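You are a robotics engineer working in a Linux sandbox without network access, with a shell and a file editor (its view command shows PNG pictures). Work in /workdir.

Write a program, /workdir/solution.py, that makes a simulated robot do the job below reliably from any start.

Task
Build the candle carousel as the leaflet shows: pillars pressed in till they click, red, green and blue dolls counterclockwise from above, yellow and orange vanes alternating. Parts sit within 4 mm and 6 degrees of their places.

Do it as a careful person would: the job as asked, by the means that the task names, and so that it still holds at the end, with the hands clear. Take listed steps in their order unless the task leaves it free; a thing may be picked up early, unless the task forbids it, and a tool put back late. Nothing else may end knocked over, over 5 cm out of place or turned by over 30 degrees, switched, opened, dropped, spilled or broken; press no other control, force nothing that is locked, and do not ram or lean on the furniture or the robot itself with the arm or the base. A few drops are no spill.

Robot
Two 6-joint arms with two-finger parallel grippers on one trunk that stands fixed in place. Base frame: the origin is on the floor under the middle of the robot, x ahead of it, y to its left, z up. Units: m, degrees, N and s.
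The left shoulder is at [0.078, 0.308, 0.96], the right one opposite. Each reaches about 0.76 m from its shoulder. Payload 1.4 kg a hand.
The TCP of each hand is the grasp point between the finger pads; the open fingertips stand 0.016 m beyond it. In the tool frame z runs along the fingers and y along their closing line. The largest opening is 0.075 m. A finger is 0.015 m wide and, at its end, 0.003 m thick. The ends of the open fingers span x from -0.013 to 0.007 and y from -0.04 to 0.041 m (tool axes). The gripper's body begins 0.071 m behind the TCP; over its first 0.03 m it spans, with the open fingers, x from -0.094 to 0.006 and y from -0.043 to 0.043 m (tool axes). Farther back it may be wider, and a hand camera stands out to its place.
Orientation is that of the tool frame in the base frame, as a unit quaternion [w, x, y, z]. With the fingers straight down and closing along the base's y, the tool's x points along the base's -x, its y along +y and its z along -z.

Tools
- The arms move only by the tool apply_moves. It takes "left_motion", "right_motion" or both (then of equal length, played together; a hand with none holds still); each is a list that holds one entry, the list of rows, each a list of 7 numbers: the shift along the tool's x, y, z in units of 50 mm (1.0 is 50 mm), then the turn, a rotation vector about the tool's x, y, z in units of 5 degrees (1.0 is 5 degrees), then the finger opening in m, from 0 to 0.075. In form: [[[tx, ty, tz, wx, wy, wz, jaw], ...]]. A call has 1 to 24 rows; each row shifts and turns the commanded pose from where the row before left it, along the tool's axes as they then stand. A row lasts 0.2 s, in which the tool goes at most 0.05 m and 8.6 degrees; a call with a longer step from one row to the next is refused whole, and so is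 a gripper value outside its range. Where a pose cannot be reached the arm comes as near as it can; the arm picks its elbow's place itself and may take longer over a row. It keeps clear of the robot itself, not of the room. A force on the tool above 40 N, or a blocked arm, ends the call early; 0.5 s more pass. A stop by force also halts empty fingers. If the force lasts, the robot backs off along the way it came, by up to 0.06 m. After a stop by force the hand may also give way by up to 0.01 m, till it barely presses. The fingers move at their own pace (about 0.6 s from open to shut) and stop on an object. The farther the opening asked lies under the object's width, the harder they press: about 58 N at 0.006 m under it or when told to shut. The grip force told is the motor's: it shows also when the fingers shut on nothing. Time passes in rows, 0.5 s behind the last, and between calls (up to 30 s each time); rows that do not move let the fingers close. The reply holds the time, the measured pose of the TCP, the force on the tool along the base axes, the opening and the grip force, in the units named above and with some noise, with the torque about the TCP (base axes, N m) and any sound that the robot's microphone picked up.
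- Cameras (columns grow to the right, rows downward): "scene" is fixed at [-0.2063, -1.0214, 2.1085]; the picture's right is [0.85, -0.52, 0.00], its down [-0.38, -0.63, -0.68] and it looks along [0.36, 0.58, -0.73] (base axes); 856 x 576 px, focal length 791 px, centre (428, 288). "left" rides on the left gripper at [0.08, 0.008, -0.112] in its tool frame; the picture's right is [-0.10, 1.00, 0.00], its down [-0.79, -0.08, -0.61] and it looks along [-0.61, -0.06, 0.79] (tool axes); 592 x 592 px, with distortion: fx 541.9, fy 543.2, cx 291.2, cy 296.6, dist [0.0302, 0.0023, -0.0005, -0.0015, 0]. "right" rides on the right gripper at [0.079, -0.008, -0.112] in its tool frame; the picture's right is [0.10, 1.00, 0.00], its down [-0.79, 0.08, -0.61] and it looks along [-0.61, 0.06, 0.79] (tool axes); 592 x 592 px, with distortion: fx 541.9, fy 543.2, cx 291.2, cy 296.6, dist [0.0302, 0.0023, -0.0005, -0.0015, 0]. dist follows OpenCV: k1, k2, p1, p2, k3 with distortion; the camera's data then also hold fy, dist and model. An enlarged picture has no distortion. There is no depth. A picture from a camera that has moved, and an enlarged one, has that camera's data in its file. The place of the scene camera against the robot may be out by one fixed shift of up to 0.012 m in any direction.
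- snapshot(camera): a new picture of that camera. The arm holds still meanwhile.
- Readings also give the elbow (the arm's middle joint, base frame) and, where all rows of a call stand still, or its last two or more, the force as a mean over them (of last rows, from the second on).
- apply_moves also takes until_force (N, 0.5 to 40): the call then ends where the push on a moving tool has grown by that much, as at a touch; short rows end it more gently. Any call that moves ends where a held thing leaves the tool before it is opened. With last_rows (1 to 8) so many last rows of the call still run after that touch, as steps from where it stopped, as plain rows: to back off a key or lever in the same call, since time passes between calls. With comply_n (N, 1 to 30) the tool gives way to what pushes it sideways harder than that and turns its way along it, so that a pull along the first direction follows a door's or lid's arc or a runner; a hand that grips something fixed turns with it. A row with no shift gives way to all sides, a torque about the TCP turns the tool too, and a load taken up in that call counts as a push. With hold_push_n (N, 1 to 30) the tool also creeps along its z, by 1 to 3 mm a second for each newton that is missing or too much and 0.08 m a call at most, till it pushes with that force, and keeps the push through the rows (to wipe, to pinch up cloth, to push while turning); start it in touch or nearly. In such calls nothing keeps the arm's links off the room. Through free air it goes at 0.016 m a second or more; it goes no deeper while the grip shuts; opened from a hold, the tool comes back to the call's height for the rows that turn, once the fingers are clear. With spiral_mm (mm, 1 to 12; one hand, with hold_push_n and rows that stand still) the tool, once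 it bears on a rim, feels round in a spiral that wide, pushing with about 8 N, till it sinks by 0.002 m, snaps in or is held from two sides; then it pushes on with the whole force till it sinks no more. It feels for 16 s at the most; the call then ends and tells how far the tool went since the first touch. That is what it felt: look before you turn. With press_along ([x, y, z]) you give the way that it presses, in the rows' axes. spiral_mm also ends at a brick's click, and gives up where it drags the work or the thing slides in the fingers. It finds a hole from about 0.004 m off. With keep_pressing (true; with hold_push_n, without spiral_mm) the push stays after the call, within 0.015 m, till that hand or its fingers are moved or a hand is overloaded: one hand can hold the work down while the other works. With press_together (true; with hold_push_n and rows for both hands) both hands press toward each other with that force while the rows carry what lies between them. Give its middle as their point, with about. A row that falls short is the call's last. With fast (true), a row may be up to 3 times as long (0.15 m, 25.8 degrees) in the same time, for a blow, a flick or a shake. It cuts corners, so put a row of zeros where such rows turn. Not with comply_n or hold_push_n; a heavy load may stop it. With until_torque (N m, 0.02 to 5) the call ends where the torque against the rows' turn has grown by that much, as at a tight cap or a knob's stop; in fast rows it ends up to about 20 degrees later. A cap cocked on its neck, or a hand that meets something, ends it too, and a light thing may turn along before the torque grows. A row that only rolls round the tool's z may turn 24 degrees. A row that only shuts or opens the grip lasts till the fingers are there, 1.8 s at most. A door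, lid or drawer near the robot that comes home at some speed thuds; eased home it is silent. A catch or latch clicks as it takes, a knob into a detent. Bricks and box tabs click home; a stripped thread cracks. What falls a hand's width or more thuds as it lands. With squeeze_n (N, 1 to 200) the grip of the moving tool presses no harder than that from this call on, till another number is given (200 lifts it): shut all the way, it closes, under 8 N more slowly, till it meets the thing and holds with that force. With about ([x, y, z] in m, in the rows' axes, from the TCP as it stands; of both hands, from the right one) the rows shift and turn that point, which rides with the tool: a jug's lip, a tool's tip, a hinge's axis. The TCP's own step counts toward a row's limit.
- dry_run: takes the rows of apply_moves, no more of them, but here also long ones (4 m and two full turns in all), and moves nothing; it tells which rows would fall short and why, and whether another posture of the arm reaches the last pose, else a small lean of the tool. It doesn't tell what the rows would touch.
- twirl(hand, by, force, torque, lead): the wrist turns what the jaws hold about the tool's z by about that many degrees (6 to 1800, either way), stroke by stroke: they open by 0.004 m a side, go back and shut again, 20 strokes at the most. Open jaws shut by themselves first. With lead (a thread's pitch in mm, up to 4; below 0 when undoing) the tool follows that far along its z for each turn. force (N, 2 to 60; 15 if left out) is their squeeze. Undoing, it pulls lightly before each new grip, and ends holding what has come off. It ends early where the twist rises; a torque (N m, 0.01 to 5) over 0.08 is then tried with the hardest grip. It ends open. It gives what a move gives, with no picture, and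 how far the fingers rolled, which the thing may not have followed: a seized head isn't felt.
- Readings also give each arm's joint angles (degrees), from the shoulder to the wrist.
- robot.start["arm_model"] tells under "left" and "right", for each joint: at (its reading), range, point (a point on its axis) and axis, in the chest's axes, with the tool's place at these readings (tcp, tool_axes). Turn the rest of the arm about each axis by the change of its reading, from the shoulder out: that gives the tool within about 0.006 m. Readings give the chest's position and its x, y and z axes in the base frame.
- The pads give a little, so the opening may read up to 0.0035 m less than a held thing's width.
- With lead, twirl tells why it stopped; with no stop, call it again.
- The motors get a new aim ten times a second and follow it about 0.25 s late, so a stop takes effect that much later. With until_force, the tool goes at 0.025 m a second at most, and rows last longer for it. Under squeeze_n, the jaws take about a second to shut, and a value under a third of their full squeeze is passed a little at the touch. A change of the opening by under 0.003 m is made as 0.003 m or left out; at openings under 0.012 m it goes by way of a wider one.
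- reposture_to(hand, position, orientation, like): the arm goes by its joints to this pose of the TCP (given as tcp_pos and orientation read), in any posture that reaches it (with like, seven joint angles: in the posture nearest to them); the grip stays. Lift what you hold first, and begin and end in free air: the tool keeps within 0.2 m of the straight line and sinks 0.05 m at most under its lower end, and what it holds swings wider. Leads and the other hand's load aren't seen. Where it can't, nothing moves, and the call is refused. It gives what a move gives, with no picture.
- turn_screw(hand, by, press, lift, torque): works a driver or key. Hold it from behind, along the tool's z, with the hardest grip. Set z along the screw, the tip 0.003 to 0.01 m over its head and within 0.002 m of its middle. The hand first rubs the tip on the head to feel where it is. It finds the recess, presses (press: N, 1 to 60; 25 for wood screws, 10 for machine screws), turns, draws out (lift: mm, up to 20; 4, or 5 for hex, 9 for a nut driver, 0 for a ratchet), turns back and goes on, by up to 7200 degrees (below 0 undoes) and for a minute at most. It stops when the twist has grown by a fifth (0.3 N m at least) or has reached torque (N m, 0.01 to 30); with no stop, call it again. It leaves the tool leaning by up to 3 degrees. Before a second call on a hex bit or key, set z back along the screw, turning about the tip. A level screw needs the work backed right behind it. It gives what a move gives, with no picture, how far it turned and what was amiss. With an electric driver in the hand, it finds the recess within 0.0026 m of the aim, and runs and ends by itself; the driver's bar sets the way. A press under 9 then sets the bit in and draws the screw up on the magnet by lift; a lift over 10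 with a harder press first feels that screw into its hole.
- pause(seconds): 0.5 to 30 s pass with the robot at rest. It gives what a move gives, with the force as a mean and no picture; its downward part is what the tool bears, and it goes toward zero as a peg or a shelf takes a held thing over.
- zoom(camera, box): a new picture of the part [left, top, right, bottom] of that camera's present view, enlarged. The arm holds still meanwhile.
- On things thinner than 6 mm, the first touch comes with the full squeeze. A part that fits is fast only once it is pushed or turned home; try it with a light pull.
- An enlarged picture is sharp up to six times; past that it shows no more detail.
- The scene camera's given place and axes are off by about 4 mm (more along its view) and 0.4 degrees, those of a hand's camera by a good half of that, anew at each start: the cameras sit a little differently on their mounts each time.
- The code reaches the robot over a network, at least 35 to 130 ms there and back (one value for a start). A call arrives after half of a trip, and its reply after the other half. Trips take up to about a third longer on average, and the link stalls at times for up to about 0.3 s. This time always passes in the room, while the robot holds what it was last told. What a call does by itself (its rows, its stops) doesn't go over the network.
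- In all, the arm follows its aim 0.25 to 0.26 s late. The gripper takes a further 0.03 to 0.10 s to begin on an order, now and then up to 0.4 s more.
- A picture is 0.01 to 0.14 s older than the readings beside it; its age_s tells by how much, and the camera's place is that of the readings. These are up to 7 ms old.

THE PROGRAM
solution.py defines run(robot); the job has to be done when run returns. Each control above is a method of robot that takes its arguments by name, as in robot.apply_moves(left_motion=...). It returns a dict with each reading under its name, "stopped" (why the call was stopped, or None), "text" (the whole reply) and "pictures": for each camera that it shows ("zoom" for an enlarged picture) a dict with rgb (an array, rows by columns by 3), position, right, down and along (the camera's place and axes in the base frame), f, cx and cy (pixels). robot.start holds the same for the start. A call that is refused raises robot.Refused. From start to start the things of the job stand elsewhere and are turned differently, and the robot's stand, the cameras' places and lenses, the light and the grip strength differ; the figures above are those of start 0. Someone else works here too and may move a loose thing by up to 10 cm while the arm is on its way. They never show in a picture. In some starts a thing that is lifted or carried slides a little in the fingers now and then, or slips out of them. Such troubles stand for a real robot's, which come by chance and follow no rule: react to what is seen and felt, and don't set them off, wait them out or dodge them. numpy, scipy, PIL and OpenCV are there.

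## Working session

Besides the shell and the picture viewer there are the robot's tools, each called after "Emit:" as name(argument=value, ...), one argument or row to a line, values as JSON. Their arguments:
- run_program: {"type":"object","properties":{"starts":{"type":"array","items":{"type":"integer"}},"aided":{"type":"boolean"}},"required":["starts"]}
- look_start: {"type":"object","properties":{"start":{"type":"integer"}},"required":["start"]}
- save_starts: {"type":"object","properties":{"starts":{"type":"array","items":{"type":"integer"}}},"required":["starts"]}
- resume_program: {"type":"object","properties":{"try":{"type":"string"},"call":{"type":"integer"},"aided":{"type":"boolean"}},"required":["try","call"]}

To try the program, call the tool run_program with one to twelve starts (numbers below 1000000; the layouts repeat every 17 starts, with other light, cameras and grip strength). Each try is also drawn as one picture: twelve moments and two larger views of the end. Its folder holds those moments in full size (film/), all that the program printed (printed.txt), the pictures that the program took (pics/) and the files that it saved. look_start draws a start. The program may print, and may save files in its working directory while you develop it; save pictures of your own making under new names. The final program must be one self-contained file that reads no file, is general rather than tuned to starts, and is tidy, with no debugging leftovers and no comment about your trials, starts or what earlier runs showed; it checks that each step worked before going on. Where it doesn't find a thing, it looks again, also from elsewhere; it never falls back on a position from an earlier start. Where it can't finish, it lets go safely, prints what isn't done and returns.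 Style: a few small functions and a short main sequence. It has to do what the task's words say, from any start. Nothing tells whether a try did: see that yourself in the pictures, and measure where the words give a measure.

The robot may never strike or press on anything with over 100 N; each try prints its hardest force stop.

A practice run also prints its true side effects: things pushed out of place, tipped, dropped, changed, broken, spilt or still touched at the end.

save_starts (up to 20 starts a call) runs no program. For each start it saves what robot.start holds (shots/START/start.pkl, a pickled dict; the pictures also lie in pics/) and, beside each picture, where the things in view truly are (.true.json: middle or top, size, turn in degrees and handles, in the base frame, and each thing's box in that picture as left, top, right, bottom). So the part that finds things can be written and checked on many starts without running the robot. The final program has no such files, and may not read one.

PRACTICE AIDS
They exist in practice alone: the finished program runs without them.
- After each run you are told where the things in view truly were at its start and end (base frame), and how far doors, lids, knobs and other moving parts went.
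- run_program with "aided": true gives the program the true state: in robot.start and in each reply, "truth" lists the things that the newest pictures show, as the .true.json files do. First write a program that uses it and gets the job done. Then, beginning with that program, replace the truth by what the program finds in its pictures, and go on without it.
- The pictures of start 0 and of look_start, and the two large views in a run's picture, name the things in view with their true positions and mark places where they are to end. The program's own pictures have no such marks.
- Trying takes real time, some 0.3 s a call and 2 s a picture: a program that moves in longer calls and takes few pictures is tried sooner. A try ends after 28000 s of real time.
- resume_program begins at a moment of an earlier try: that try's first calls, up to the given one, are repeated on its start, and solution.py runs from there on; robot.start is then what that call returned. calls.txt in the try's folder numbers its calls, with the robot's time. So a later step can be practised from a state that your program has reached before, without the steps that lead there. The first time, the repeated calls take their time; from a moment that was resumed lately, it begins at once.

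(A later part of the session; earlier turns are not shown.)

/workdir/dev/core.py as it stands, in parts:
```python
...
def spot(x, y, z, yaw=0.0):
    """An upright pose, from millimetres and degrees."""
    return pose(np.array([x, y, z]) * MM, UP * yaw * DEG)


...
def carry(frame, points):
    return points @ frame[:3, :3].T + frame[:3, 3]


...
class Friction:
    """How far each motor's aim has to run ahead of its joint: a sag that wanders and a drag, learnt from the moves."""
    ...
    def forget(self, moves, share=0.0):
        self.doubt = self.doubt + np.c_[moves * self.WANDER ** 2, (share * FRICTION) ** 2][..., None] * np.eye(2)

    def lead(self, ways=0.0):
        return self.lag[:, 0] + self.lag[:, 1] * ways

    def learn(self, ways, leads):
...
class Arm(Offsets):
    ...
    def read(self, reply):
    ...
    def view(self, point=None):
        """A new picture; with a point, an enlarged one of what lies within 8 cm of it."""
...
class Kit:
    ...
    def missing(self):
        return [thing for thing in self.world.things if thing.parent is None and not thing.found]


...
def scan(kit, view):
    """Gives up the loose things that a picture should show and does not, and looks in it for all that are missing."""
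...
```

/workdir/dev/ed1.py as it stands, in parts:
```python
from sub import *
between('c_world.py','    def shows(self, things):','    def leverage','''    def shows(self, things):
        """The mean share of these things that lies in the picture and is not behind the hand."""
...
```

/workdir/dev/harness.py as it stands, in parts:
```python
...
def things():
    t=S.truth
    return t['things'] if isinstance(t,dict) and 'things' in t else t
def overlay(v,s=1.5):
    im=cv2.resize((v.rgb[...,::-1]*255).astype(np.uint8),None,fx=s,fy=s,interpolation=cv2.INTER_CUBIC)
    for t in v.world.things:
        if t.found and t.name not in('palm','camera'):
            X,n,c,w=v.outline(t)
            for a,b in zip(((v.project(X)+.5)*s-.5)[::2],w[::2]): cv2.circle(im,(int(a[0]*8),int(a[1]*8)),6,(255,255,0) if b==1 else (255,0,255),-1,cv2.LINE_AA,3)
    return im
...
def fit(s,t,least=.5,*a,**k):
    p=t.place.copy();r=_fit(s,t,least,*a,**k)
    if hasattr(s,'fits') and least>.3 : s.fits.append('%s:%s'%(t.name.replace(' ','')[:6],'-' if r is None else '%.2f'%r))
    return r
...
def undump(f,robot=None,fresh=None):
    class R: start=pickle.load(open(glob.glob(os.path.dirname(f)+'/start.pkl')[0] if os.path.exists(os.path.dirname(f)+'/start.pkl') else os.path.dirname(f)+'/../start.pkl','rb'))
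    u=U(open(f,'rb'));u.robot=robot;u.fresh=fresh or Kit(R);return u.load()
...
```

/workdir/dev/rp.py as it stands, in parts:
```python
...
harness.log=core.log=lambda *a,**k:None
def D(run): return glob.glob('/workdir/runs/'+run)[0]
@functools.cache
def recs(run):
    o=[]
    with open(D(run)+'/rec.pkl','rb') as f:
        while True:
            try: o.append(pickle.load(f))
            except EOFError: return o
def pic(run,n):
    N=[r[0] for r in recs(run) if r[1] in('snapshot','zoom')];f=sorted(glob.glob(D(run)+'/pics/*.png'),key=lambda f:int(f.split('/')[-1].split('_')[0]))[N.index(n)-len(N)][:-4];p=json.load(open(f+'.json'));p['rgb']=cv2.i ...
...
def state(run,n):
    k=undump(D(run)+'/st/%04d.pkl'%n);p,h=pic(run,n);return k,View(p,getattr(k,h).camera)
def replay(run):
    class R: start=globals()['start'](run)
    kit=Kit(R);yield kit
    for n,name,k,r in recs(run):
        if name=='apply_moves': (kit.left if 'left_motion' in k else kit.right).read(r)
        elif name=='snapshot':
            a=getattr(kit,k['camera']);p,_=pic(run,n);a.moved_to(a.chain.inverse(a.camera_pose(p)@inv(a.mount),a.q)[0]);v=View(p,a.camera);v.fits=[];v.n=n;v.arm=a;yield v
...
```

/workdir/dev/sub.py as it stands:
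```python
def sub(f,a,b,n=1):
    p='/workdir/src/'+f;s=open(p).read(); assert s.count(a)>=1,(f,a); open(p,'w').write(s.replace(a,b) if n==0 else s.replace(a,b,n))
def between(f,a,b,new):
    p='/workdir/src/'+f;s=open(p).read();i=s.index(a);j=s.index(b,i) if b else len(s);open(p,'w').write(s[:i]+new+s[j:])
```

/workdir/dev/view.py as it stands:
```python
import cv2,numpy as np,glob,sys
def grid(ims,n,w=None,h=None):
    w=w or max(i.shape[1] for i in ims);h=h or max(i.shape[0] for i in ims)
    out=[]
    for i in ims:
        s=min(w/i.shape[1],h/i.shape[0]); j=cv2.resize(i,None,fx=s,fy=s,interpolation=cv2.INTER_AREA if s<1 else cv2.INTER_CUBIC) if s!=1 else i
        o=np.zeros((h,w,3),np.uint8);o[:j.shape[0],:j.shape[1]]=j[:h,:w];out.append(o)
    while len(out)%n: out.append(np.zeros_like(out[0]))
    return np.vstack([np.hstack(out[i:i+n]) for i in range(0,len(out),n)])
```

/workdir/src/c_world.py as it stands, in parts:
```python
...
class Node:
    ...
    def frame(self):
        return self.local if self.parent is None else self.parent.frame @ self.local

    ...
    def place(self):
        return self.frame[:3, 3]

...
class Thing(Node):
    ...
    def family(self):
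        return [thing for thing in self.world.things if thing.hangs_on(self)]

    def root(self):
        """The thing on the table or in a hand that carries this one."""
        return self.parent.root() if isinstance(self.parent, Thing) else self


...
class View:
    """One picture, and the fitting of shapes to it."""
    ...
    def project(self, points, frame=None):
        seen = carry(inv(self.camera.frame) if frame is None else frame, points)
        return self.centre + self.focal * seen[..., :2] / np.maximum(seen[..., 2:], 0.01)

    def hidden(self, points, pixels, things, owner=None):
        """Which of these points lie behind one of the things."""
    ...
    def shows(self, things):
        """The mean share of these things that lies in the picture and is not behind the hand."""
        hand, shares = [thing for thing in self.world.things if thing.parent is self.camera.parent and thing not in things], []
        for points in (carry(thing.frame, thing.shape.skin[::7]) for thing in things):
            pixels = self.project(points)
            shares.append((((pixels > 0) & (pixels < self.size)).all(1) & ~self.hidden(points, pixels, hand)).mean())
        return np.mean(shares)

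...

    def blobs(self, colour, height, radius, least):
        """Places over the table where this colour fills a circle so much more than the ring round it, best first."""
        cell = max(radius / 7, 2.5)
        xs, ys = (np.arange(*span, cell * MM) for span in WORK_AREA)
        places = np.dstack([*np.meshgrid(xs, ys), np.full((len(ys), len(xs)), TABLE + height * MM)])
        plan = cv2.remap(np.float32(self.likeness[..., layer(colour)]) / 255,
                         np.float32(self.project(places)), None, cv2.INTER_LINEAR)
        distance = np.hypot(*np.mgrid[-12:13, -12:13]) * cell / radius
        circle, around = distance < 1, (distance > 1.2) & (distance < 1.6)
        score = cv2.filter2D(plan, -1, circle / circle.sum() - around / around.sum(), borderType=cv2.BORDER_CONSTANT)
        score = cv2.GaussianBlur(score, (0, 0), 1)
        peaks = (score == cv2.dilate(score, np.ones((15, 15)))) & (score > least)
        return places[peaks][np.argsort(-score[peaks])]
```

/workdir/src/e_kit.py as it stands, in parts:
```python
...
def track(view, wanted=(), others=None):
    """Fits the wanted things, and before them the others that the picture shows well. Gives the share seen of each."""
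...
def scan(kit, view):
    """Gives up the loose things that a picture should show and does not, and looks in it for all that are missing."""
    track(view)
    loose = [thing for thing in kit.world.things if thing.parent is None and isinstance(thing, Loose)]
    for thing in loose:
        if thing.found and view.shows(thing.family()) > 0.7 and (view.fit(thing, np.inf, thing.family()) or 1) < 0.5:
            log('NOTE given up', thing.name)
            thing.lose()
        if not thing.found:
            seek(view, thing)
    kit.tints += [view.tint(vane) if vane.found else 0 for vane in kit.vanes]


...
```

```bash
cd /workdir/dev; cat > t60.py <<'E'
from rp import *
def go(run,ns):
    k,v=state(run,ns[0])
    ims=[]
    for n in ns:
        p,h=pic(run,n);a=getattr(k,h);r=[r for r in recs(run) if r[0]==n-1][0][3];a.read(r)
        v=View(p,a.camera);v.fits=[];v.fit(a.fingers[0],.65,a.fingers)
        core.log=lambda *a,**k:print('   ',a)
        scan(k,v);print(n,[t.name for t in k.missing()],' '.join(v.fits)[:330])
        ims.append(overlay(v,1))
    return ims
if __name__=='__main__':
    ims=go('027_start344',[519,521,523])+go('027_start350',[4,6,8])+go('024_start218',[10,12,14])
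    cv2.imwrite('/tmp/v/a.png',grid(ims,3,520,520))
E
python3 t60.py
```

```text
519 ['bridge'] finger:0.78 base:0.80 turnta:0.86 pillar:0.72 pillar:0.83 tealig:0.66 yellow:0.82 tealig:0.72 greend:0.70 bluedo:0.66 tealig:0.71 reddol:0.79 tealig:0.75 base:0.74 bridge:0.22 bridge:0.23 bridge:0.94 bridge:0.95
521 [] finger:0.78 hub:0.94 holder:0.93 bridge:0.14 bridge:0.13 bridge:0.14 bridge:0.15 bridge:0.94 bridge:0.94 hub:0.94
523 [] finger:0.77 holder:0.87 hub:0.91 bridge:0.95 tealig:0.80 holder:0.88 hub:0.91
4 ['base', 'holder', 'rack', 'bridge', 'hub', 'green doll', 'blue doll', 'tea light', 'tea light', 'tea light'] finger:0.74 holder:0.18 holder:0.20 holder:0.14 holder:0.15 holder:0.14 holder:0.17 holder:0.18 holder:0.12 holder:0.11 holder:0.16 holder:0.14 holder:0.13 holder:0.16 rack:0.15 rack:0.16 rack:0.18 rack:0.16 rack:0.19 bridge:0.18 bridge:0.19 bridge:0.13 bridge:0.11 bridge:0.23 bridge:0.21 reddol:0.65 reddol:0.67 reddol:0.26 gree
    ('NOTE given up', 'red doll')
6 ['base', 'holder', 'rack', 'hub', 'tea light', 'tea light', 'tea light'] finger:0.75 reddol:0.17 holder:0.18 holder:0.15 holder:0.13 holder:0.12 holder:0.15 rack:0.24 rack:0.14 bridge:0.89 bridge:0.90 hub:0.17 reddol:0.16 reddol:0.65 reddol:0.74 greend:0.71 greend:0.72 bluedo:0.70 bluedo:0.70 tealig:0.26 tealig:0.23 tealig:0.06 tealig:0.26 tealig:0.23 tealig:0.06 tealig:0.26 tealig:0.23 tealig:0.06
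8 ['base', 'rack', 'tea light', 'tea light', 'tea light'] finger:0.77 bridge:0.81 bluedo:0.76 greend:0.71 holder:0.72 holder:0.74 holder:0.73 holder:0.74 holder:0.44 holder:0.45 holder:0.41 holder:0.42 holder:0.38 holder:0.38 holder:0.34 holder:0.38 holder:0.39 holder:0.35 holder:0.50 holder:0.51 rack:0.22 rack:0.15 rack:0.13 rack:0.15 rack:0.12 rack:0.12 rack:0.12 rack:0.11 rack:0.14 
    ('NOTE given up', 'base')
10 ['base', 'rack', 'tea light', 'tea light'] finger:0.78 base:0.58 tealig:0.55 tealig:- base:0.27 base:0.54 base:0.58 base:0.58 base:0.59 rack:0.16 rack:0.29 rack:0.11 rack:0.15 rack:0.17
12 ['base', 'rack'] finger:0.77 tealig:0.77 tealig:0.77 tealig:0.77 tealig:0.77 tealig:0.76 tealig:0.74 tealig:0.29 tealig:0.77 tealig:0.76 tealig:0.27
14 ['base'] finger:0.79 tealig:0.76 tealig:0.80 tealig:0.76 rack:0.63 rack:0.65 rack:0.61 rack:0.65 rack:0.21 rack:0.14 rack:0.12 tealig:0.80 tealig:0.77
```

View /tmp/v/a.png

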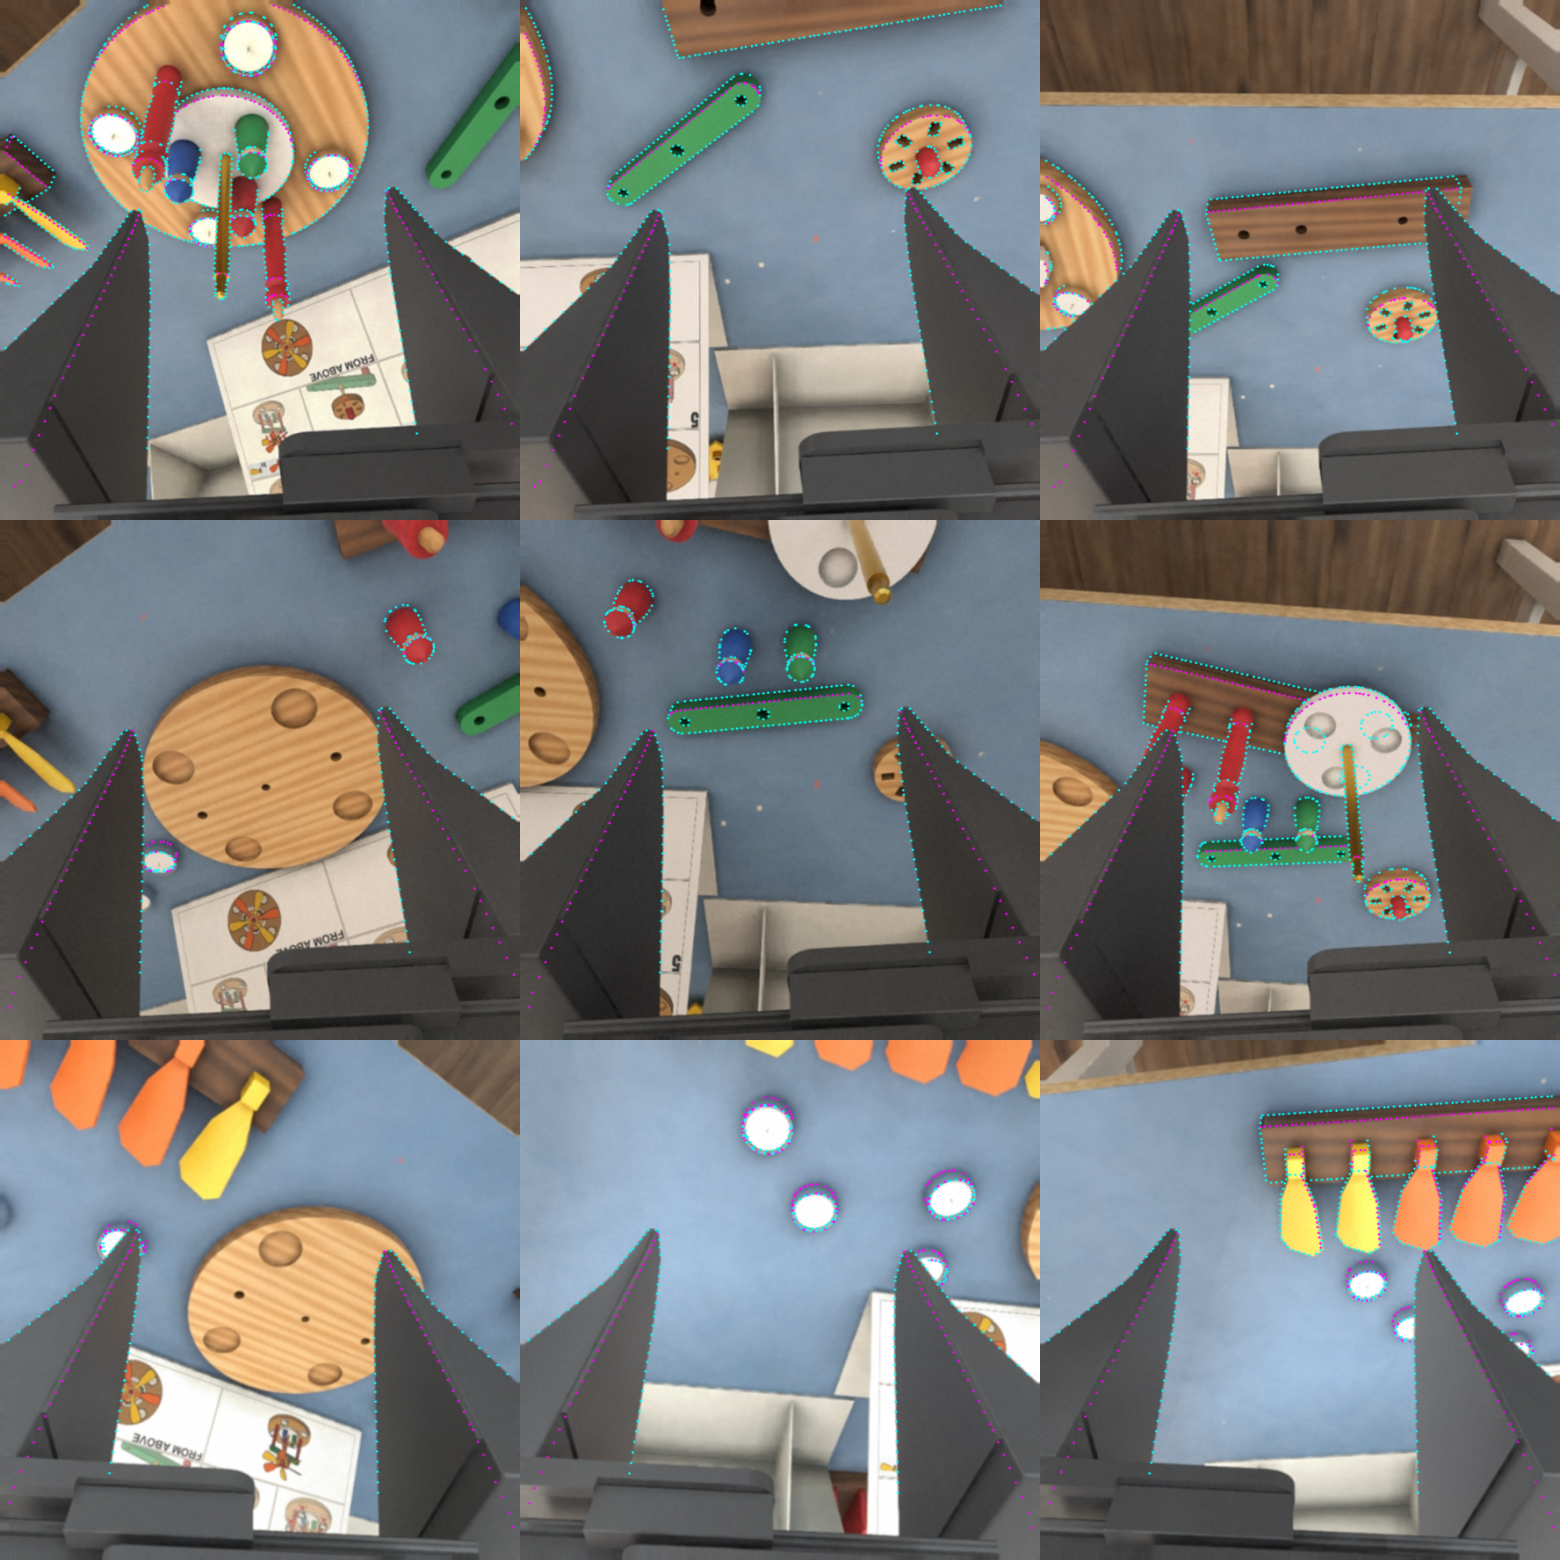

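```bash
cd /workdir/dev; cat > t61.py <<'E'
from rp import *
import inspect,textwrap
src=textwrap.dedent(inspect.getsource(View.blobs)).replace('return places[peaks][np.argsort(-score[peaks])]','return places[peaks][np.argsort(-score[peaks])],np.sort(score[peaks])[::-1]').replace('def blobs','def blobs2')
exec(src,core.__dict__)
def one(run):
    it=replay(run);kit=next(it);V=[]
    for v in it:
        v.fit(v.arm.fingers[0],0.65,v.arm.fingers);scan(kit,v);V.append((v,v.arm.q.copy(),v.arm.local.copy()))
        if len(V)==6: break
    o={}
    for v,q,l in V:
        v.arm.q=q;v.arm.local=l
        for t in kit.world.things:
            if isinstance(t,Loose) and t.found and v.shows(t.family())>.65:
                P,S=core.blobs2(v,*t.patch[:3],0.02);c=(t.frame@spot(t.ahead,0,0))[:3,3]
                d=np.linalg.norm((P-c)[:,:2],axis=1) if len(P) else np.array([9]);i=np.argmax(d<max(.03,t.slip*MM*2.8))
                o.setdefault(t.name,[]).append('%.2f/%d/%.0f'%(S[i],i,d[i]*1e3) if d[i]<.12 else 'none')
    return o
if __name__=='__main__':
    import multiprocessing as mp
    runs=[os.path.basename(d) for p in sys.argv[1:] for d in sorted(glob.glob('/workdir/runs/'+p+'*'))]
    R=mp.Pool(2).map(one,runs,1)
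    for n in R[0]: print(n,' '.join(sorted(x for r in R for x in r.get(n,[]))[:26]),'\n')
E
python3 t61.py 024 025 027
```

```text
base 0.63/0/21 0.74/0/10 0.75/0/12 0.75/0/18 0.76/0/12 0.77/0/13 0.77/0/15 0.77/0/18 0.77/0/8 0.78/0/10 0.78/0/11 0.78/0/13 0.78/0/14 0.78/0/15 0.78/0/16 0.78/0/6 0.78/0/6 0.79/0/16 0.79/0/2 0.80/0/13 0.80/0/14 0.80/0/17 0.80/0/6 0.80/0/9 0.81/0/11 0.81/0/19 

tea light 0.53/4/4 0.62/0/5 0.62/1/1 0.62/1/4 0.62/3/6 0.65/0/6 0.68/1/11 0.69/0/5 0.69/1/3 0.69/1/6 0.69/1/9 0.71/1/6 0.72/0/3 0.72/1/3 0.73/2/4 0.74/0/10 0.74/0/7 0.74/0/7 0.74/1/2 0.76/0/4 0.77/0/6 0.77/2/2 0.77/2/4 0.77/3/2 0.78/0/2 0.78/3/2 

bridge 0.38/0/45 0.42/0/44 0.43/0/44 0.44/0/39 0.44/0/44 0.45/0/35 0.45/0/39 0.45/0/45 0.46/0/43 0.46/0/46 0.46/0/47 0.46/0/47 0.46/0/48 0.47/0/44 0.48/0/35 0.48/0/44 0.49/0/44 0.49/0/44 0.50/0/43 0.51/0/45 0.52/0/55 0.55/0/28 0.56/0/40 0.58/0/49 

hub 0.60/1/10 0.61/0/5 0.67/0/6 0.68/0/11 0.69/0/10 0.69/0/16 0.69/0/8 0.71/0/10 0.71/1/14 0.72/0/10 0.72/0/15 0.74/0/8 0.75/0/8 0.76/0/13 0.76/0/3 0.76/0/9 0.77/0/12 0.77/0/12 0.77/0/14 0.79/0/5 0.79/0/9 0.80/0/7 0.81/0/5 0.81/0/5 

red doll 0.47/3/9 0.51/0/11 0.51/0/12 0.51/0/8 0.52/0/10 0.52/0/2 0.52/0/5 0.52/0/6 0.52/0/7 0.52/1/5 0.52/2/5 0.53/0/1 0.53/0/10 0.53/0/11 0.53/0/5 0.53/0/6 0.53/0/8 0.54/1/26 0.55/0/2 0.57/0/10 0.57/0/16 0.59/0/19 0.59/0/9 0.60/0/20 0.60/0/9 0.62/0/13 

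green doll 0.08/5/18 0.20/3/14 0.43/3/14 0.51/2/6 0.51/2/6 0.51/2/6 0.52/2/10 0.52/2/3 0.52/2/6 0.52/2/9 0.53/2/1 0.53/2/11 0.54/2/8 0.55/2/11 0.55/2/2 0.57/2/14 0.57/2/5 0.59/2/2 0.60/2/0 0.61/0/27 0.62/0/18 0.64/0/21 0.67/0/11 0.67/0/14 0.68/0/14 0.70/0/13 

blue doll 0.19/1/14 0.29/1/13 0.30/1/14 0.36/0/36 0.42/0/13 0.44/0/13 0.44/0/13 0.47/0/5 0.49/0/1 0.50/0/11 0.50/0/11 0.51/0/10 0.51/0/6 0.51/0/7 0.52/0/10 0.52/0/11 0.52/0/14 0.52/0/9 0.53/0/1 0.53/0/14 0.53/0/3 0.53/0/5 0.57/0/13 0.57/0/14 0.58/0/11 0.58/0/13 

holder 0.62/1/9 0.66/0/7 0.67/0/4 0.71/0/4 0.72/0/7 0.74/0/5 0.75/0/4 0.75/0/5 0.76/0/3 0.77/0/3 0.77/0/4 0.78/0/4 0.78/0/8 0.79/0/3 0.81/0/4 0.84/0/2 none 

rack 0.30/0/54 0.31/0/95 0.33/0/77 0.35/0/66 0.35/0/75 0.36/0/29 0.36/0/51 0.37/0/15 0.37/0/81 0.38/0/36 0.38/0/50 0.38/0/74 0.40/0/53 0.43/0/27 0.43/0/27 0.43/0/66 
```

```bash
cd /workdir/dev; cat > t62.py <<'E'
from t61 import *
ims=[]
for run,n in(('027_start350',4),('027_start348',8),('027_start345',4),('027_start353',4)):
    k,v=state(run,n)
    for t in (k.base,k.holder):
        P,S=core.blobs2(v,*t.patch[:3],0.02);print(run,t.name,(P[:4]*1e3).round(),np.round(S[:4]*100))
    ims+=[(v.rgb[...,::-1]*255).astype(np.uint8)]+[cv2.cvtColor(v.likeness[...,layer(c)],cv2.COLOR_GRAY2BGR) for c in('wood','white')]
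cv2.imwrite('/tmp/v/a.png',grid(ims,6,300,300))
E
python3 t62.py; sed -i "s/sorted(x for r in R for x in r.get(n,\[\]))\[:26\]/sorted(x for r in R for x in r.get(n,[]))[:10]/; s/else 'none')/else '-'+run[-3:]+':%d'%v.n)/" t61.py; python3 t61.py 024 025 027
```

```text
027_start350 base [[ 566.    7.  760.]
 [ 723. -436.  760.]
 [ 280.   21.  760.]
 [ 409.  236.  760.]] [50. 31.  6.  3.]
027_start350 holder [[ 759. -226.  774.]
 [ 767.  -53.  774.]
 [ 759.   10.  774.]
 [ 626. -163.  774.]] [49. 40. 39. 16.]
027_start348 base [[337. 307. 760.]
 [509.  79. 760.]
 [594. 493. 760.]
 [766. 207. 760.]] [35. 28. 23.  3.]
027_start348 holder [[414. 426. 774.]
 [751. 191. 774.]
 [327. 199. 774.]
 [516. 238. 774.]] [66. 29.  9.  7.]
027_start345 base [[ 537.   50.  760.]
 [ 751. -107.  760.]
 [ 709. -393.  760.]
 [ 437. -179.  760.]] [78. 33. 28. 16.]
027_start345 holder [[ 759. -163.  774.]
 [ 751.    2.  774.]
 [ 696.  183.  774.]
 [ 751. -611.  774.]] [56. 53. 47. 19.]
027_start353 base [[ 537.   36.  760.]
 [ 709. -436.  760.]
 [ 766. -150.  760.]
 [ 280.  -64.  760.]] [76. 40. 31.  4.]
027_start353 holder [[ 751. -226.  774.]
 [ 744.  -21.  774.]
 [ 720.  175.  774.]
 [ 555.  -92.  774.]] [52. 47. 17. 14.]
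base 0.63/0/21 0.74/0/10 0.75/0/12 0.75/0/18 0.76/0/12 0.77/0/13 0.77/0/15 0.77/0/18 0.77/0/8 0.78/0/10 

tea light 0.53/4/4 0.62/0/5 0.62/1/1 0.62/1/4 0.62/3/6 0.65/0/6 0.68/1/11 0.69/0/5 0.69/1/3 0.69/1/6 

bridge 0.38/0/45 0.42/0/44 0.43/0/44 0.44/0/39 0.44/0/44 0.45/0/35 0.45/0/39 0.45/0/45 0.46/0/43 0.46/0/46 

hub 0.60/1/10 0.61/0/5 0.67/0/6 0.68/0/11 0.69/0/10 0.69/0/16 0.69/0/8 0.71/0/10 0.71/1/14 0.72/0/10 

red doll 0.47/3/9 0.51/0/11 0.51/0/12 0.51/0/8 0.52/0/10 0.52/0/2 0.52/0/5 0.52/0/6 0.52/0/7 0.52/1/5 

green doll 0.08/5/18 0.20/3/14 0.43/3/14 0.51/2/6 0.51/2/6 0.51/2/6 0.52/2/10 0.52/2/3 0.52/2/6 0.52/2/9 

blue doll 0.19/1/14 0.29/1/13 0.30/1/14 0.36/0/36 0.42/0/13 0.44/0/13 0.44/0/13 0.47/0/5 0.49/0/1 0.50/0/11 

holder -206:6 0.62/1/9 0.66/0/7 0.67/0/4 0.71/0/4 0.72/0/7 0.74/0/5 0.75/0/4 0.75/0/5 0.76/0/3 

rack 0.30/0/54 0.31/0/95 0.33/0/77 0.35/0/66 0.35/0/75 0.36/0/29 0.36/0/51 0.37/0/15 0.37/0/81 0.38/0/36 
```

View /tmp/v/a.png

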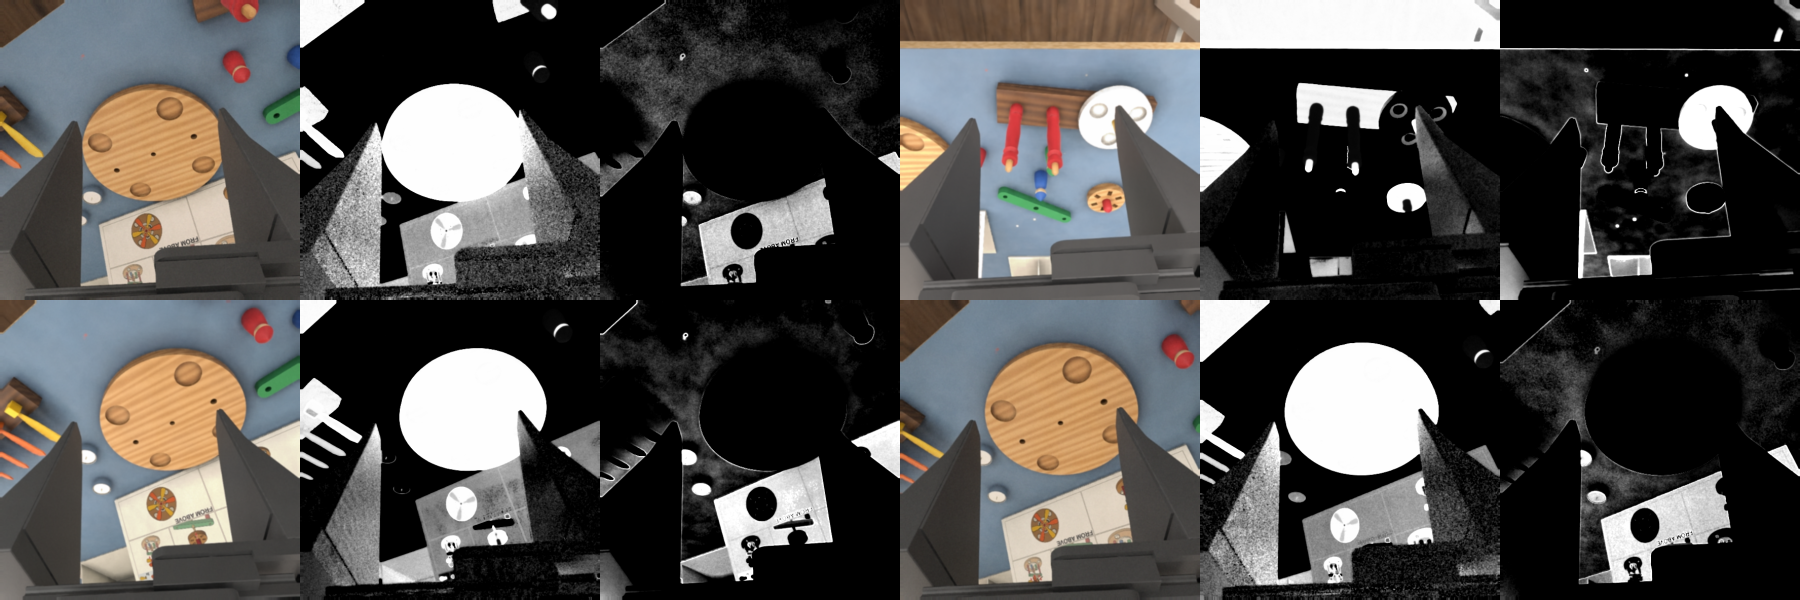

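```bash
cd /workdir/dev; cat > ed2.py <<'E'
from sub import *
import re
p='/workdir/src/e_kit.py';s=open(p).read()
s=re.sub(r'(\((?:"\w+"|colour), \d+, \d+), 0\.\d+\)',r'\1)',s);open(p,'w').write(s)
sub('c_world.py','def blobs(self, colour, height, radius, least):','def blobs(self, colour, height, radius):')
sub('c_world.py','fills a circle so much more than','fills a circle more than')
sub('c_world.py','& (score > least)','& (score > 0.1)')
E
PYTHONPATH=.:$PYTHONPATH python3 ed2.py; python3 build.py; grep -n 'Loose(' ../src/e_kit.py; time python3 surv.py 023 024 025 027
```

```text
8:class Loose(Thing):
25:        self.base = Loose(world, "base", BASE, ("wood", 20, 100), [-90], 180, 25)
26:        self.holder = Loose(world, "holder", HOLDER, ("white", 34, 55), turns - 90, slip=12)
27:        self.rack = Loose(world, "rack", RACK, ("vane", 35, 100), turns[:5], slip=40, ahead=50)
28:        self.bridge = Loose(world, "bridge", BRIDGE, ("green", 15, 40), turns - 90, slip=35)
29:        self.hub = Loose(world, "hub", HUB, ("wood", 16, 39), period=60)
30:        self.dolls = [Loose(world, colour + " doll", doll_shape(colour), (colour, 26, 18)) for colour in ("red", "green", "blue")]
31:        self.lights = [Loose(world, "tea light", LIGHT, ("white", 15, 18), slip=4) for _ in range(4)]
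023_start100  n6 err [7, 8, 9, 8, 8, 4, 2, 4, 3] miss [] ba0.84 br0.93 ho0.75 ba0.79 ra0.69 hy -0 14s
023_start103  n11 err [5, 9, 11, 9, 7, 4, 6, 6, 100] miss ['green doll'] ba0.83 br0.95 8:('green doll',) ho0.74 ba0.81 ra0.69 hy -1 15s
023_start105  n6 err [3, 6, 7, 5, 6, 5, 4, 4, 3, 95] miss [] ba0.85 br0.95 ho0.74 ba0.85 ra0.69 hy -1 11s
023_start111  n12 err [8, 9, 11, 11, 9, 6, 5, 5, 7] miss [] ba0.84 br0.94 ho0.75 ba0.81 ra0.68 ho0.80 hy -0 14s
024_start203  n6 err [4, 7, 7, 5, 5, 6, 4, 5, 141, 4] miss [] ba0.82 br0.92 ho0.75 ba0.82 ra0.70 hy 0 11s
024_start206  n6 err [6, 7, 5, 3, 5, 7, 8, 7, 10] miss [] ba0.83 br0.94 ho0.72 ba0.87 ra0.62 hy -1 11s
024_start216  n6 err [9, 11, 13, 8, 10, 10, 10, 12, 9] miss [] ba0.83 br0.94 ho0.71 ba0.83 ra0.67 hy -1 10s
024_start218  n12 err [7, 7, 5, 6, 5, 6, 9, 10, 95] miss ['tea light'] ba0.83 br0.94 ho0.73 ba0.83 ra0.67 ho0.80 br0.89 hy -0 15s
025_start235  n6 err [6, 6, 4, 5, 4, 5, 8, 8, 9, 94] miss [] ba0.86 br0.95 ho0.76 ba0.80 ra0.68 hy -1 10s
025_start238  n6 err [4, 3, 3, 3, 4, 3, 2, 3] miss [] ba0.82 br0.93 ho0.73 ba0.86 ra0.69 hy -0 11s
025_start243  n6 err [10, 11, 8, 10, 10, 11, 13, 17, 15] miss [] ba0.81 br0.93 ho0.68 ba0.78 ra0.69 hy -1 12s
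025_start246  n6 err [3, 4, 6, 2, 3, 3, 4, 3, 111, 4] miss [] ba0.83 br0.94 ho0.73 ba0.85 ra0.68 hy 0 11s
027_start344  n6 err [14, 17, 17, 14, 17, 16, 11, 10, 9, 162] miss [] ba0.85 br0.94 ho0.79 br0.95 ba0.85 ra0.68 hy -1 11s
027_start345  n6 err [10, 11, 8, 10, 10, 12, 10, 15, 13] miss [] ba0.84 br0.94 ho0.74 br0.93 ba0.82 ra0.67 hy -1 11s
027_start346  n6 err [2, 2, 2, 3, 2, 2, 3, 2, 3, 101] miss [] ba0.81 br0.93 ho0.74 br0.89 ba0.84 ra0.69 hy -1 11s
027_start347  n6 err [10, 10, 10, 9, 9, 10, 9, 9, 104, 9] miss [] ba0.82 br0.94 ho0.73 br0.93 ba0.85 ra0.67 hy -1 11s
027_start348  n6 err [2, 3, 3, 2, 2, 2, 2, 3, 2, 112] miss [] ba0.83 br0.95 ho0.73 br0.94 ba0.83 ra0.70 hy 1 12s
027_start350  n6 err [15, 18, 20, 16, 17, 17, 12, 88, 14, 12] miss [] ba0.81 br0.93 ho0.75 br0.93 ba0.85 ra0.68 hy 0 11s
027_start351  n6 err [4, 6, 8, 6, 5, 8, 6, 9, 9] miss [] ba0.85 br0.94 ho0.75 br0.93 ba0.83 ra0.69 hy -1 11s
027_start353  n6 err [4, 6, 7, 5, 6, 5, 5, 4, 4, 212] miss [] ba0.83 br0.94 ho0.74 br0.93 ba0.86 ra0.70 hy 0 12s
mean of medians 7.4
real	2m11.003s
user	3m55.951s
sys	0m0.695s
```

```bash
cd /workdir/dev; cat > t63.py <<'E'
"""friction learning replay"""
from rp import *
def load(run):
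    o=[]
    with open(D(run)+'/data.pkl','rb') as f:
        while True:
            try: x=pickle.load(f)
            except EOFError: return o
            if x[1]=='J': o.append((x[2],)+x[3])
runs=[os.path.basename(d) for p in('024','025','027') for d in sorted(glob.glob('/workdir/runs/'+p+'*'))]
R=[load(r) for r in runs]
for mode in(0,1,2):
    E=[];E2=[]
    for rec in R:
        F={'left':Friction(),'right':Friction()}
        for side,q,aim,ws,force,qs in rec:
            f=F[side];tr=np.abs(q-qs[0]).max();f.forget(1+tr/(5*DEG),.1*np.sqrt(tr))
            ways=np.array(list(accumulate(np.diff(qs,axis=0),lambda w,s:np.where(np.abs(s)>.02*DEG,np.sign(s),w),initial=np.zeros(6))))[-1]
            if force is not None or np.abs(q-qs[-1]).max()>5*DEG: continue
            over=(((q-qs)*ways).min(0)>.1*DEG)
            sure=(ws!=0)|over
            if tr<15*DEG:
                e=(aim-q-f.lead(ways))/DEG;E.append(np.where(ws!=0,e,np.nan));E2.append(np.where(over&(ws==0),e,np.nan))
            if mode==2: 
                moved=((q-qs[0])*ways>.3*DEG);sure=sure|moved
            f.learn(ws if mode==0 else ways*sure,aim-q)
    E,E2=np.array(E),np.array(E2)
    print(mode,np.round(np.sqrt(np.nanmean(E**2,0))*100,1),np.isfinite(E).sum(0),'over',np.round(np.sqrt(np.nanmean(E2**2,0))*100,1),np.isfinite(E2).sum(0))
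E
python3 t63.py
```

```text
0 [15.2 43.1 49.1 38.7 18.3 20.3] [1323 2060 1649 3265 2041 1204] over [20.  86.3 58.8 38.1 26.2 24.8] [110  25 110  43 300 208]
1 [15.8 43.6 49.2 38.8 18.7 20.7] [1323 2060 1649 3265 2041 1204] over [20.1 80.3 55.8 37.4 23.3 20.6] [110  25 110  43 300 208]
2 [15.7 43.6 49.2 38.8 18.6 20.6] [1323 2060 1649 3265 2041 1204] over [19.7 80.3 55.8 37.4 23.1 20.5] [110  25 110  43 300 208]
```

```bash
cd /workdir/dev; cat > ed3.py <<'E'
from sub import *
between('c_world.py','    def shows(self, things):','    def leverage','''    def shows(self, things):
        """The mean share of these things of one family that lies in the picture and is not behind anything else."""
        others, shares = [other for other in self.world.things if other.found and other.root() is not things[0].root()], []
        for points in (carry(thing.frame, thing.shape.skin[::7]) for thing in things):
            pixels = self.project(points)
            shares.append((((pixels > 0) & (pixels < self.size)).all(1) & ~self.hidden(points, pixels, others)).mean())
        return np.mean(shares)

''')
E
PYTHONPATH=.:$PYTHONPATH python3 ed3.py; python3 build.py; time python3 surv.py 023 024 027 | cut -c1-200
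```

```text
023_start100  n6 err [7, 8, 9, 8, 8, 4, 2, 4, 3] miss [] ba0.84 br0.93 ho0.75 ba0.79 ra0.69 hy -0 14s
023_start103  n6 err [7, 10, 12, 11, 10, 8, 6, 7, 8, 99] miss [] ba0.83 br0.95 ho0.74 ba0.81 ra0.69 hy -1 13s
023_start105  n6 err [3, 6, 7, 5, 6, 5, 4, 4, 3, 95] miss [] ba0.85 br0.95 ho0.74 ba0.85 ra0.69 hy -1 12s
023_start111  n12 err [8, 9, 11, 11, 9, 6, 5, 5, 7] miss [] ba0.84 br0.94 ho0.75 ba0.81 ra0.68 ho0.80 hy -0 15s
024_start203  n6 err [4, 7, 7, 5, 5, 6, 4, 5, 141, 4] miss [] ba0.82 br0.92 ho0.75 ba0.82 ra0.70 hy 0 12s
024_start206  n6 err [6, 7, 5, 3, 5, 7, 8, 7, 10] miss [] ba0.83 br0.94 ho0.72 ba0.87 ra0.62 hy -1 12s
024_start216  n6 err [9, 11, 13, 8, 10, 10, 10, 12, 9] miss [] ba0.83 br0.94 ho0.71 ba0.83 ra0.67 hy -1 11s
024_start218  n12 err [7, 7, 5, 6, 5, 6, 9, 10, 95] miss ['tea light'] ba0.83 br0.94 ho0.73 ba0.83 ra0.67 ho0.80 br0.89 hy -0 15s
027_start344  n6 err [14, 17, 17, 14, 17, 16, 11, 10, 9, 162] miss [] ba0.85 br0.94 ho0.79 br0.95 ba0.85 ra0.68 hy -1 13s
027_start345  n6 err [10, 11, 8, 10, 10, 12, 10, 15, 13] miss [] ba0.84 br0.94 ho0.74 br0.93 ba0.82 ra0.67 hy -1 12s
027_start346  n6 err [2, 2, 2, 3, 2, 2, 3, 2, 3, 101] miss [] ba0.81 br0.93 ho0.74 ba0.84 ra0.69 hy -1 11s
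027_start347  n6 err [10, 10, 10, 9, 9, 10, 9, 9, 104, 9] miss [] ba0.82 br0.94 ho0.73 br0.93 ba0.85 ra0.67 hy -1 11s
027_start348  n6 err [2, 3, 3, 2, 2, 2, 2, 3, 2, 112] miss [] ba0.83 br0.95 ho0.73 br0.94 ba0.83 ra0.70 hy 1 11s
027_start350  n6 err [15, 18, 20, 16, 17, 17, 12, 88, 14, 12] miss [] ba0.81 br0.93 ho0.75 br0.93 ba0.85 ra0.68 hy 0 11s
027_start351  n6 err [4, 6, 8, 6, 5, 8, 6, 9, 9] miss [] ba0.85 br0.94 ho0.75 br0.93 ba0.83 ra0.69 hy -1 11s
027_start353  n6 err [4, 6, 7, 5, 6, 5, 5, 4, 4, 212] miss [] ba0.83 br0.94 ho0.74 br0.93 ba0.86 ra0.70 hy 0 12s
mean of medians 7.8
real	1m50.815s
user	3m15.237s
sys	0m0.721s
```

```bash
cd /workdir/dev; cat > t64.py <<'E'
import re,glob,collections
S=collections.defaultdict(list)
for d in sorted(glob.glob('/workdir/runs/02[4-7]*')):
    cur=None
    for l in open(d+'/log.txt'):
        m=re.match(r'\s*(\d+)\s+([\d.]+)\s+(.*)',l)
        if not m: continue
        x=m[3]
        if x.startswith('reach '): cur=x.split(' ',2)[2].replace(' ','')[:6];sh=[];first=True;n0=m[1];moved=False
        elif cur and x.startswith('J'): moved=True
        elif cur and x.startswith('fits') and moved:
            v=[float(a.split(':')[1]) for a in x.split()[1:] if a.startswith(cur) and a[-1]!='-']
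            if v: sh.append(v[-1] if len(v)<4 else max(v[-4:]))
        elif cur and x.startswith(('grab','drag','FAILED')):
            if sh: S[cur].append((max(sh),min(sh),d[-3:]+':'+n0))
            cur=None
for k,v in S.items(): print(k,len(v),'| max:',' '.join('%.2f(%s)'%(a,c) for a,b,c in sorted(v)[:5]),'| min:',' '.join('%.2f(%s)'%(b,c) for a,b,c in sorted(v,key=lambda x:x[1])[:5]))
E
python3 t64.py
```

```text
base 20 | max: 0.69(350:15) 0.77(218:30) 0.78(203:15) 0.79(348:128) 0.80(348:113) | min: 0.68(350:15) 0.75(218:30) 0.75(348:113) 0.76(218:15) 0.76(346:15)
turnta 43 | max: 0.69(346:48) 0.73(206:45) 0.75(216:32) 0.75(345:43) 0.76(353:43) | min: 0.65(346:48) 0.68(206:45) 0.70(344:32) 0.71(246:32) 0.72(216:32)
reddol 20 | max: 0.82(216:66) 0.82(218:83) 0.83(218:147) 0.84(246:197) 0.84(218:126) | min: 0.77(206:84) 0.77(246:197) 0.78(346:132) 0.79(238:169) 0.80(216:66)
greend 15 | max: 0.77(346:81) 0.77(345:94) 0.78(246:145) 0.78(216:116) 0.78(353:76) | min: 0.46(348:242) 0.69(346:81) 0.69(348:264) 0.70(351:78) 0.72(246:145)
bluedo 14 | max: 0.72(203:173) 0.74(345:145) 0.75(216:164) 0.76(347:161) 0.77(235:133) | min: 0.66(216:164) 0.67(346:186) 0.68(235:133) 0.69(347:161) 0.70(206:198)
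pillar 26 | max: 0.78(346:229) 0.79(347:249) 0.80(203:210) 0.80(206:231) 0.80(235:233) | min: 0.75(203:210) 0.75(206:231) 0.75(235:233) 0.75(345:233) 0.75(346:229)
tealig 64 | max: 0.59(235:407) 0.63(246:468) 0.64(235:543) 0.66(206:461) 0.69(216:424) | min: 0.48(246:468) 0.50(235:407) 0.51(216:424) 0.51(347:334) 0.51(350:369)
bridge 21 | max: 0.49(344:529) 0.74(344:1094) 0.88(203:530) 0.90(350:570) 0.90(238:517) | min: 0.42(344:529) 0.64(344:1094) 0.74(203:530) 0.74(238:532) 0.76(216:503)
hub 14 | max: 0.87(346:574) 0.88(350:663) 0.89(345:621) 0.89(350:685) 0.89(238:581) | min: 0.83(345:621) 0.83(346:574) 0.83(350:663) 0.84(216:599) 0.85(350:685)
yellow 40 | max: 0.70(346:608) 0.72(206:701) 0.73(235:778) 0.75(347:623) 0.75(235:796) | min: 0.54(206:847) 0.58(351:738) 0.60(345:795) 0.60(347:623) 0.60(347:708)
orange 33 | max: 0.70(351:1086) 0.70(203:931) 0.71(203:677) 0.72(216:826) 0.72(345:895) | min: 0.59(206:780) 0.59(351:972) 0.60(235:908) 0.60(238:1141) 0.62(346:995)
```

```bash
cd /workdir/dev; cat > ed4.py <<'E'
from sub import *
sub('e_kit.py','''        if thing.found and view.shows(thing.family()) > 0.7 and (view.fit(thing, np.inf, thing.family()) or 1) < 0.5:
''','''        family = [member for member in thing.family() if member.found]
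        if thing.found and view.shows(family) > 0.7 and (view.fit(thing, np.inf, family) or 1) < 0.5:
''')
E
PYTHONPATH=.:$PYTHONPATH python3 ed4.py; python3 build.py; cat > t65.py <<'E'
"""scan on late pictures from the parked hand: would the built base be given up?"""
from rp import *
for run in('027_start345','027_start350','027_start351','027_start353','024_start216'):
    N=[int(f[-8:-4]) for f in sorted(glob.glob(D(run)+'/st/*.pkl'))];snap={r[0] for r in recs(run) if r[1]=='snapshot'};o=[]
    for n in N[::3]:
        if n not in snap: continue
        k=undump(D(run)+'/st/%04d.pkl'%n);p,h=pic(run,n);a=getattr(k,h)
        if a.place[2]<.9: continue
        v=View(p,a.camera)
        for t in (k.base,k.rack,k.holder):
            F=[m for m in t.family() if m.found]
            if t.found and v.shows(F)>.7:
                track(v);o.append('%d:%s%d:%.2f'%(n,t.name[0],len(F),v.fit(t,9,F) or 9))
    print(run,' '.join(o))
E
time python3 t65.py; head -5 ../runs/027_start347/calls.txt | cut -c1-400; free -m
```

```text
027_start345 10:b1:0.81 16:b1:0.81
027_start350 961:h1:0.79
027_start351 10:b1:0.83 209:h3:0.81 250:b6:0.74 760:h1:0.76 769:h1:0.74 865:h1:0.70 1000:h1:0.71 1009:h1:0.78 1018:h1:0.76 1027:h1:0.76 1036:h1:0.70 1069:h1:0.73 1078:h1:0.70
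027_start353 10:b1:0.85 16:b1:0.83 22:b1:0.86 975:h1:0.76 984:h1:0.77 1120:h1:0.80 1138:h1:0.82
024_start216 10:b1:0.77 164:r7:0.67 544:h1:0.83 550:r7:0.67
1 2.6 s apply_moves
2 4.7 s apply_moves
3 8.3 s apply_moves
4 8.5 s snapshot
5 14.2 s apply_moves
               total        used        free      shared  buff/cache   available
Mem:            3984         423        2700          13        1156        3561
Swap:              0           0           0
real	2m19.095s
user	2m0.763s
sys	0m1.802s
```

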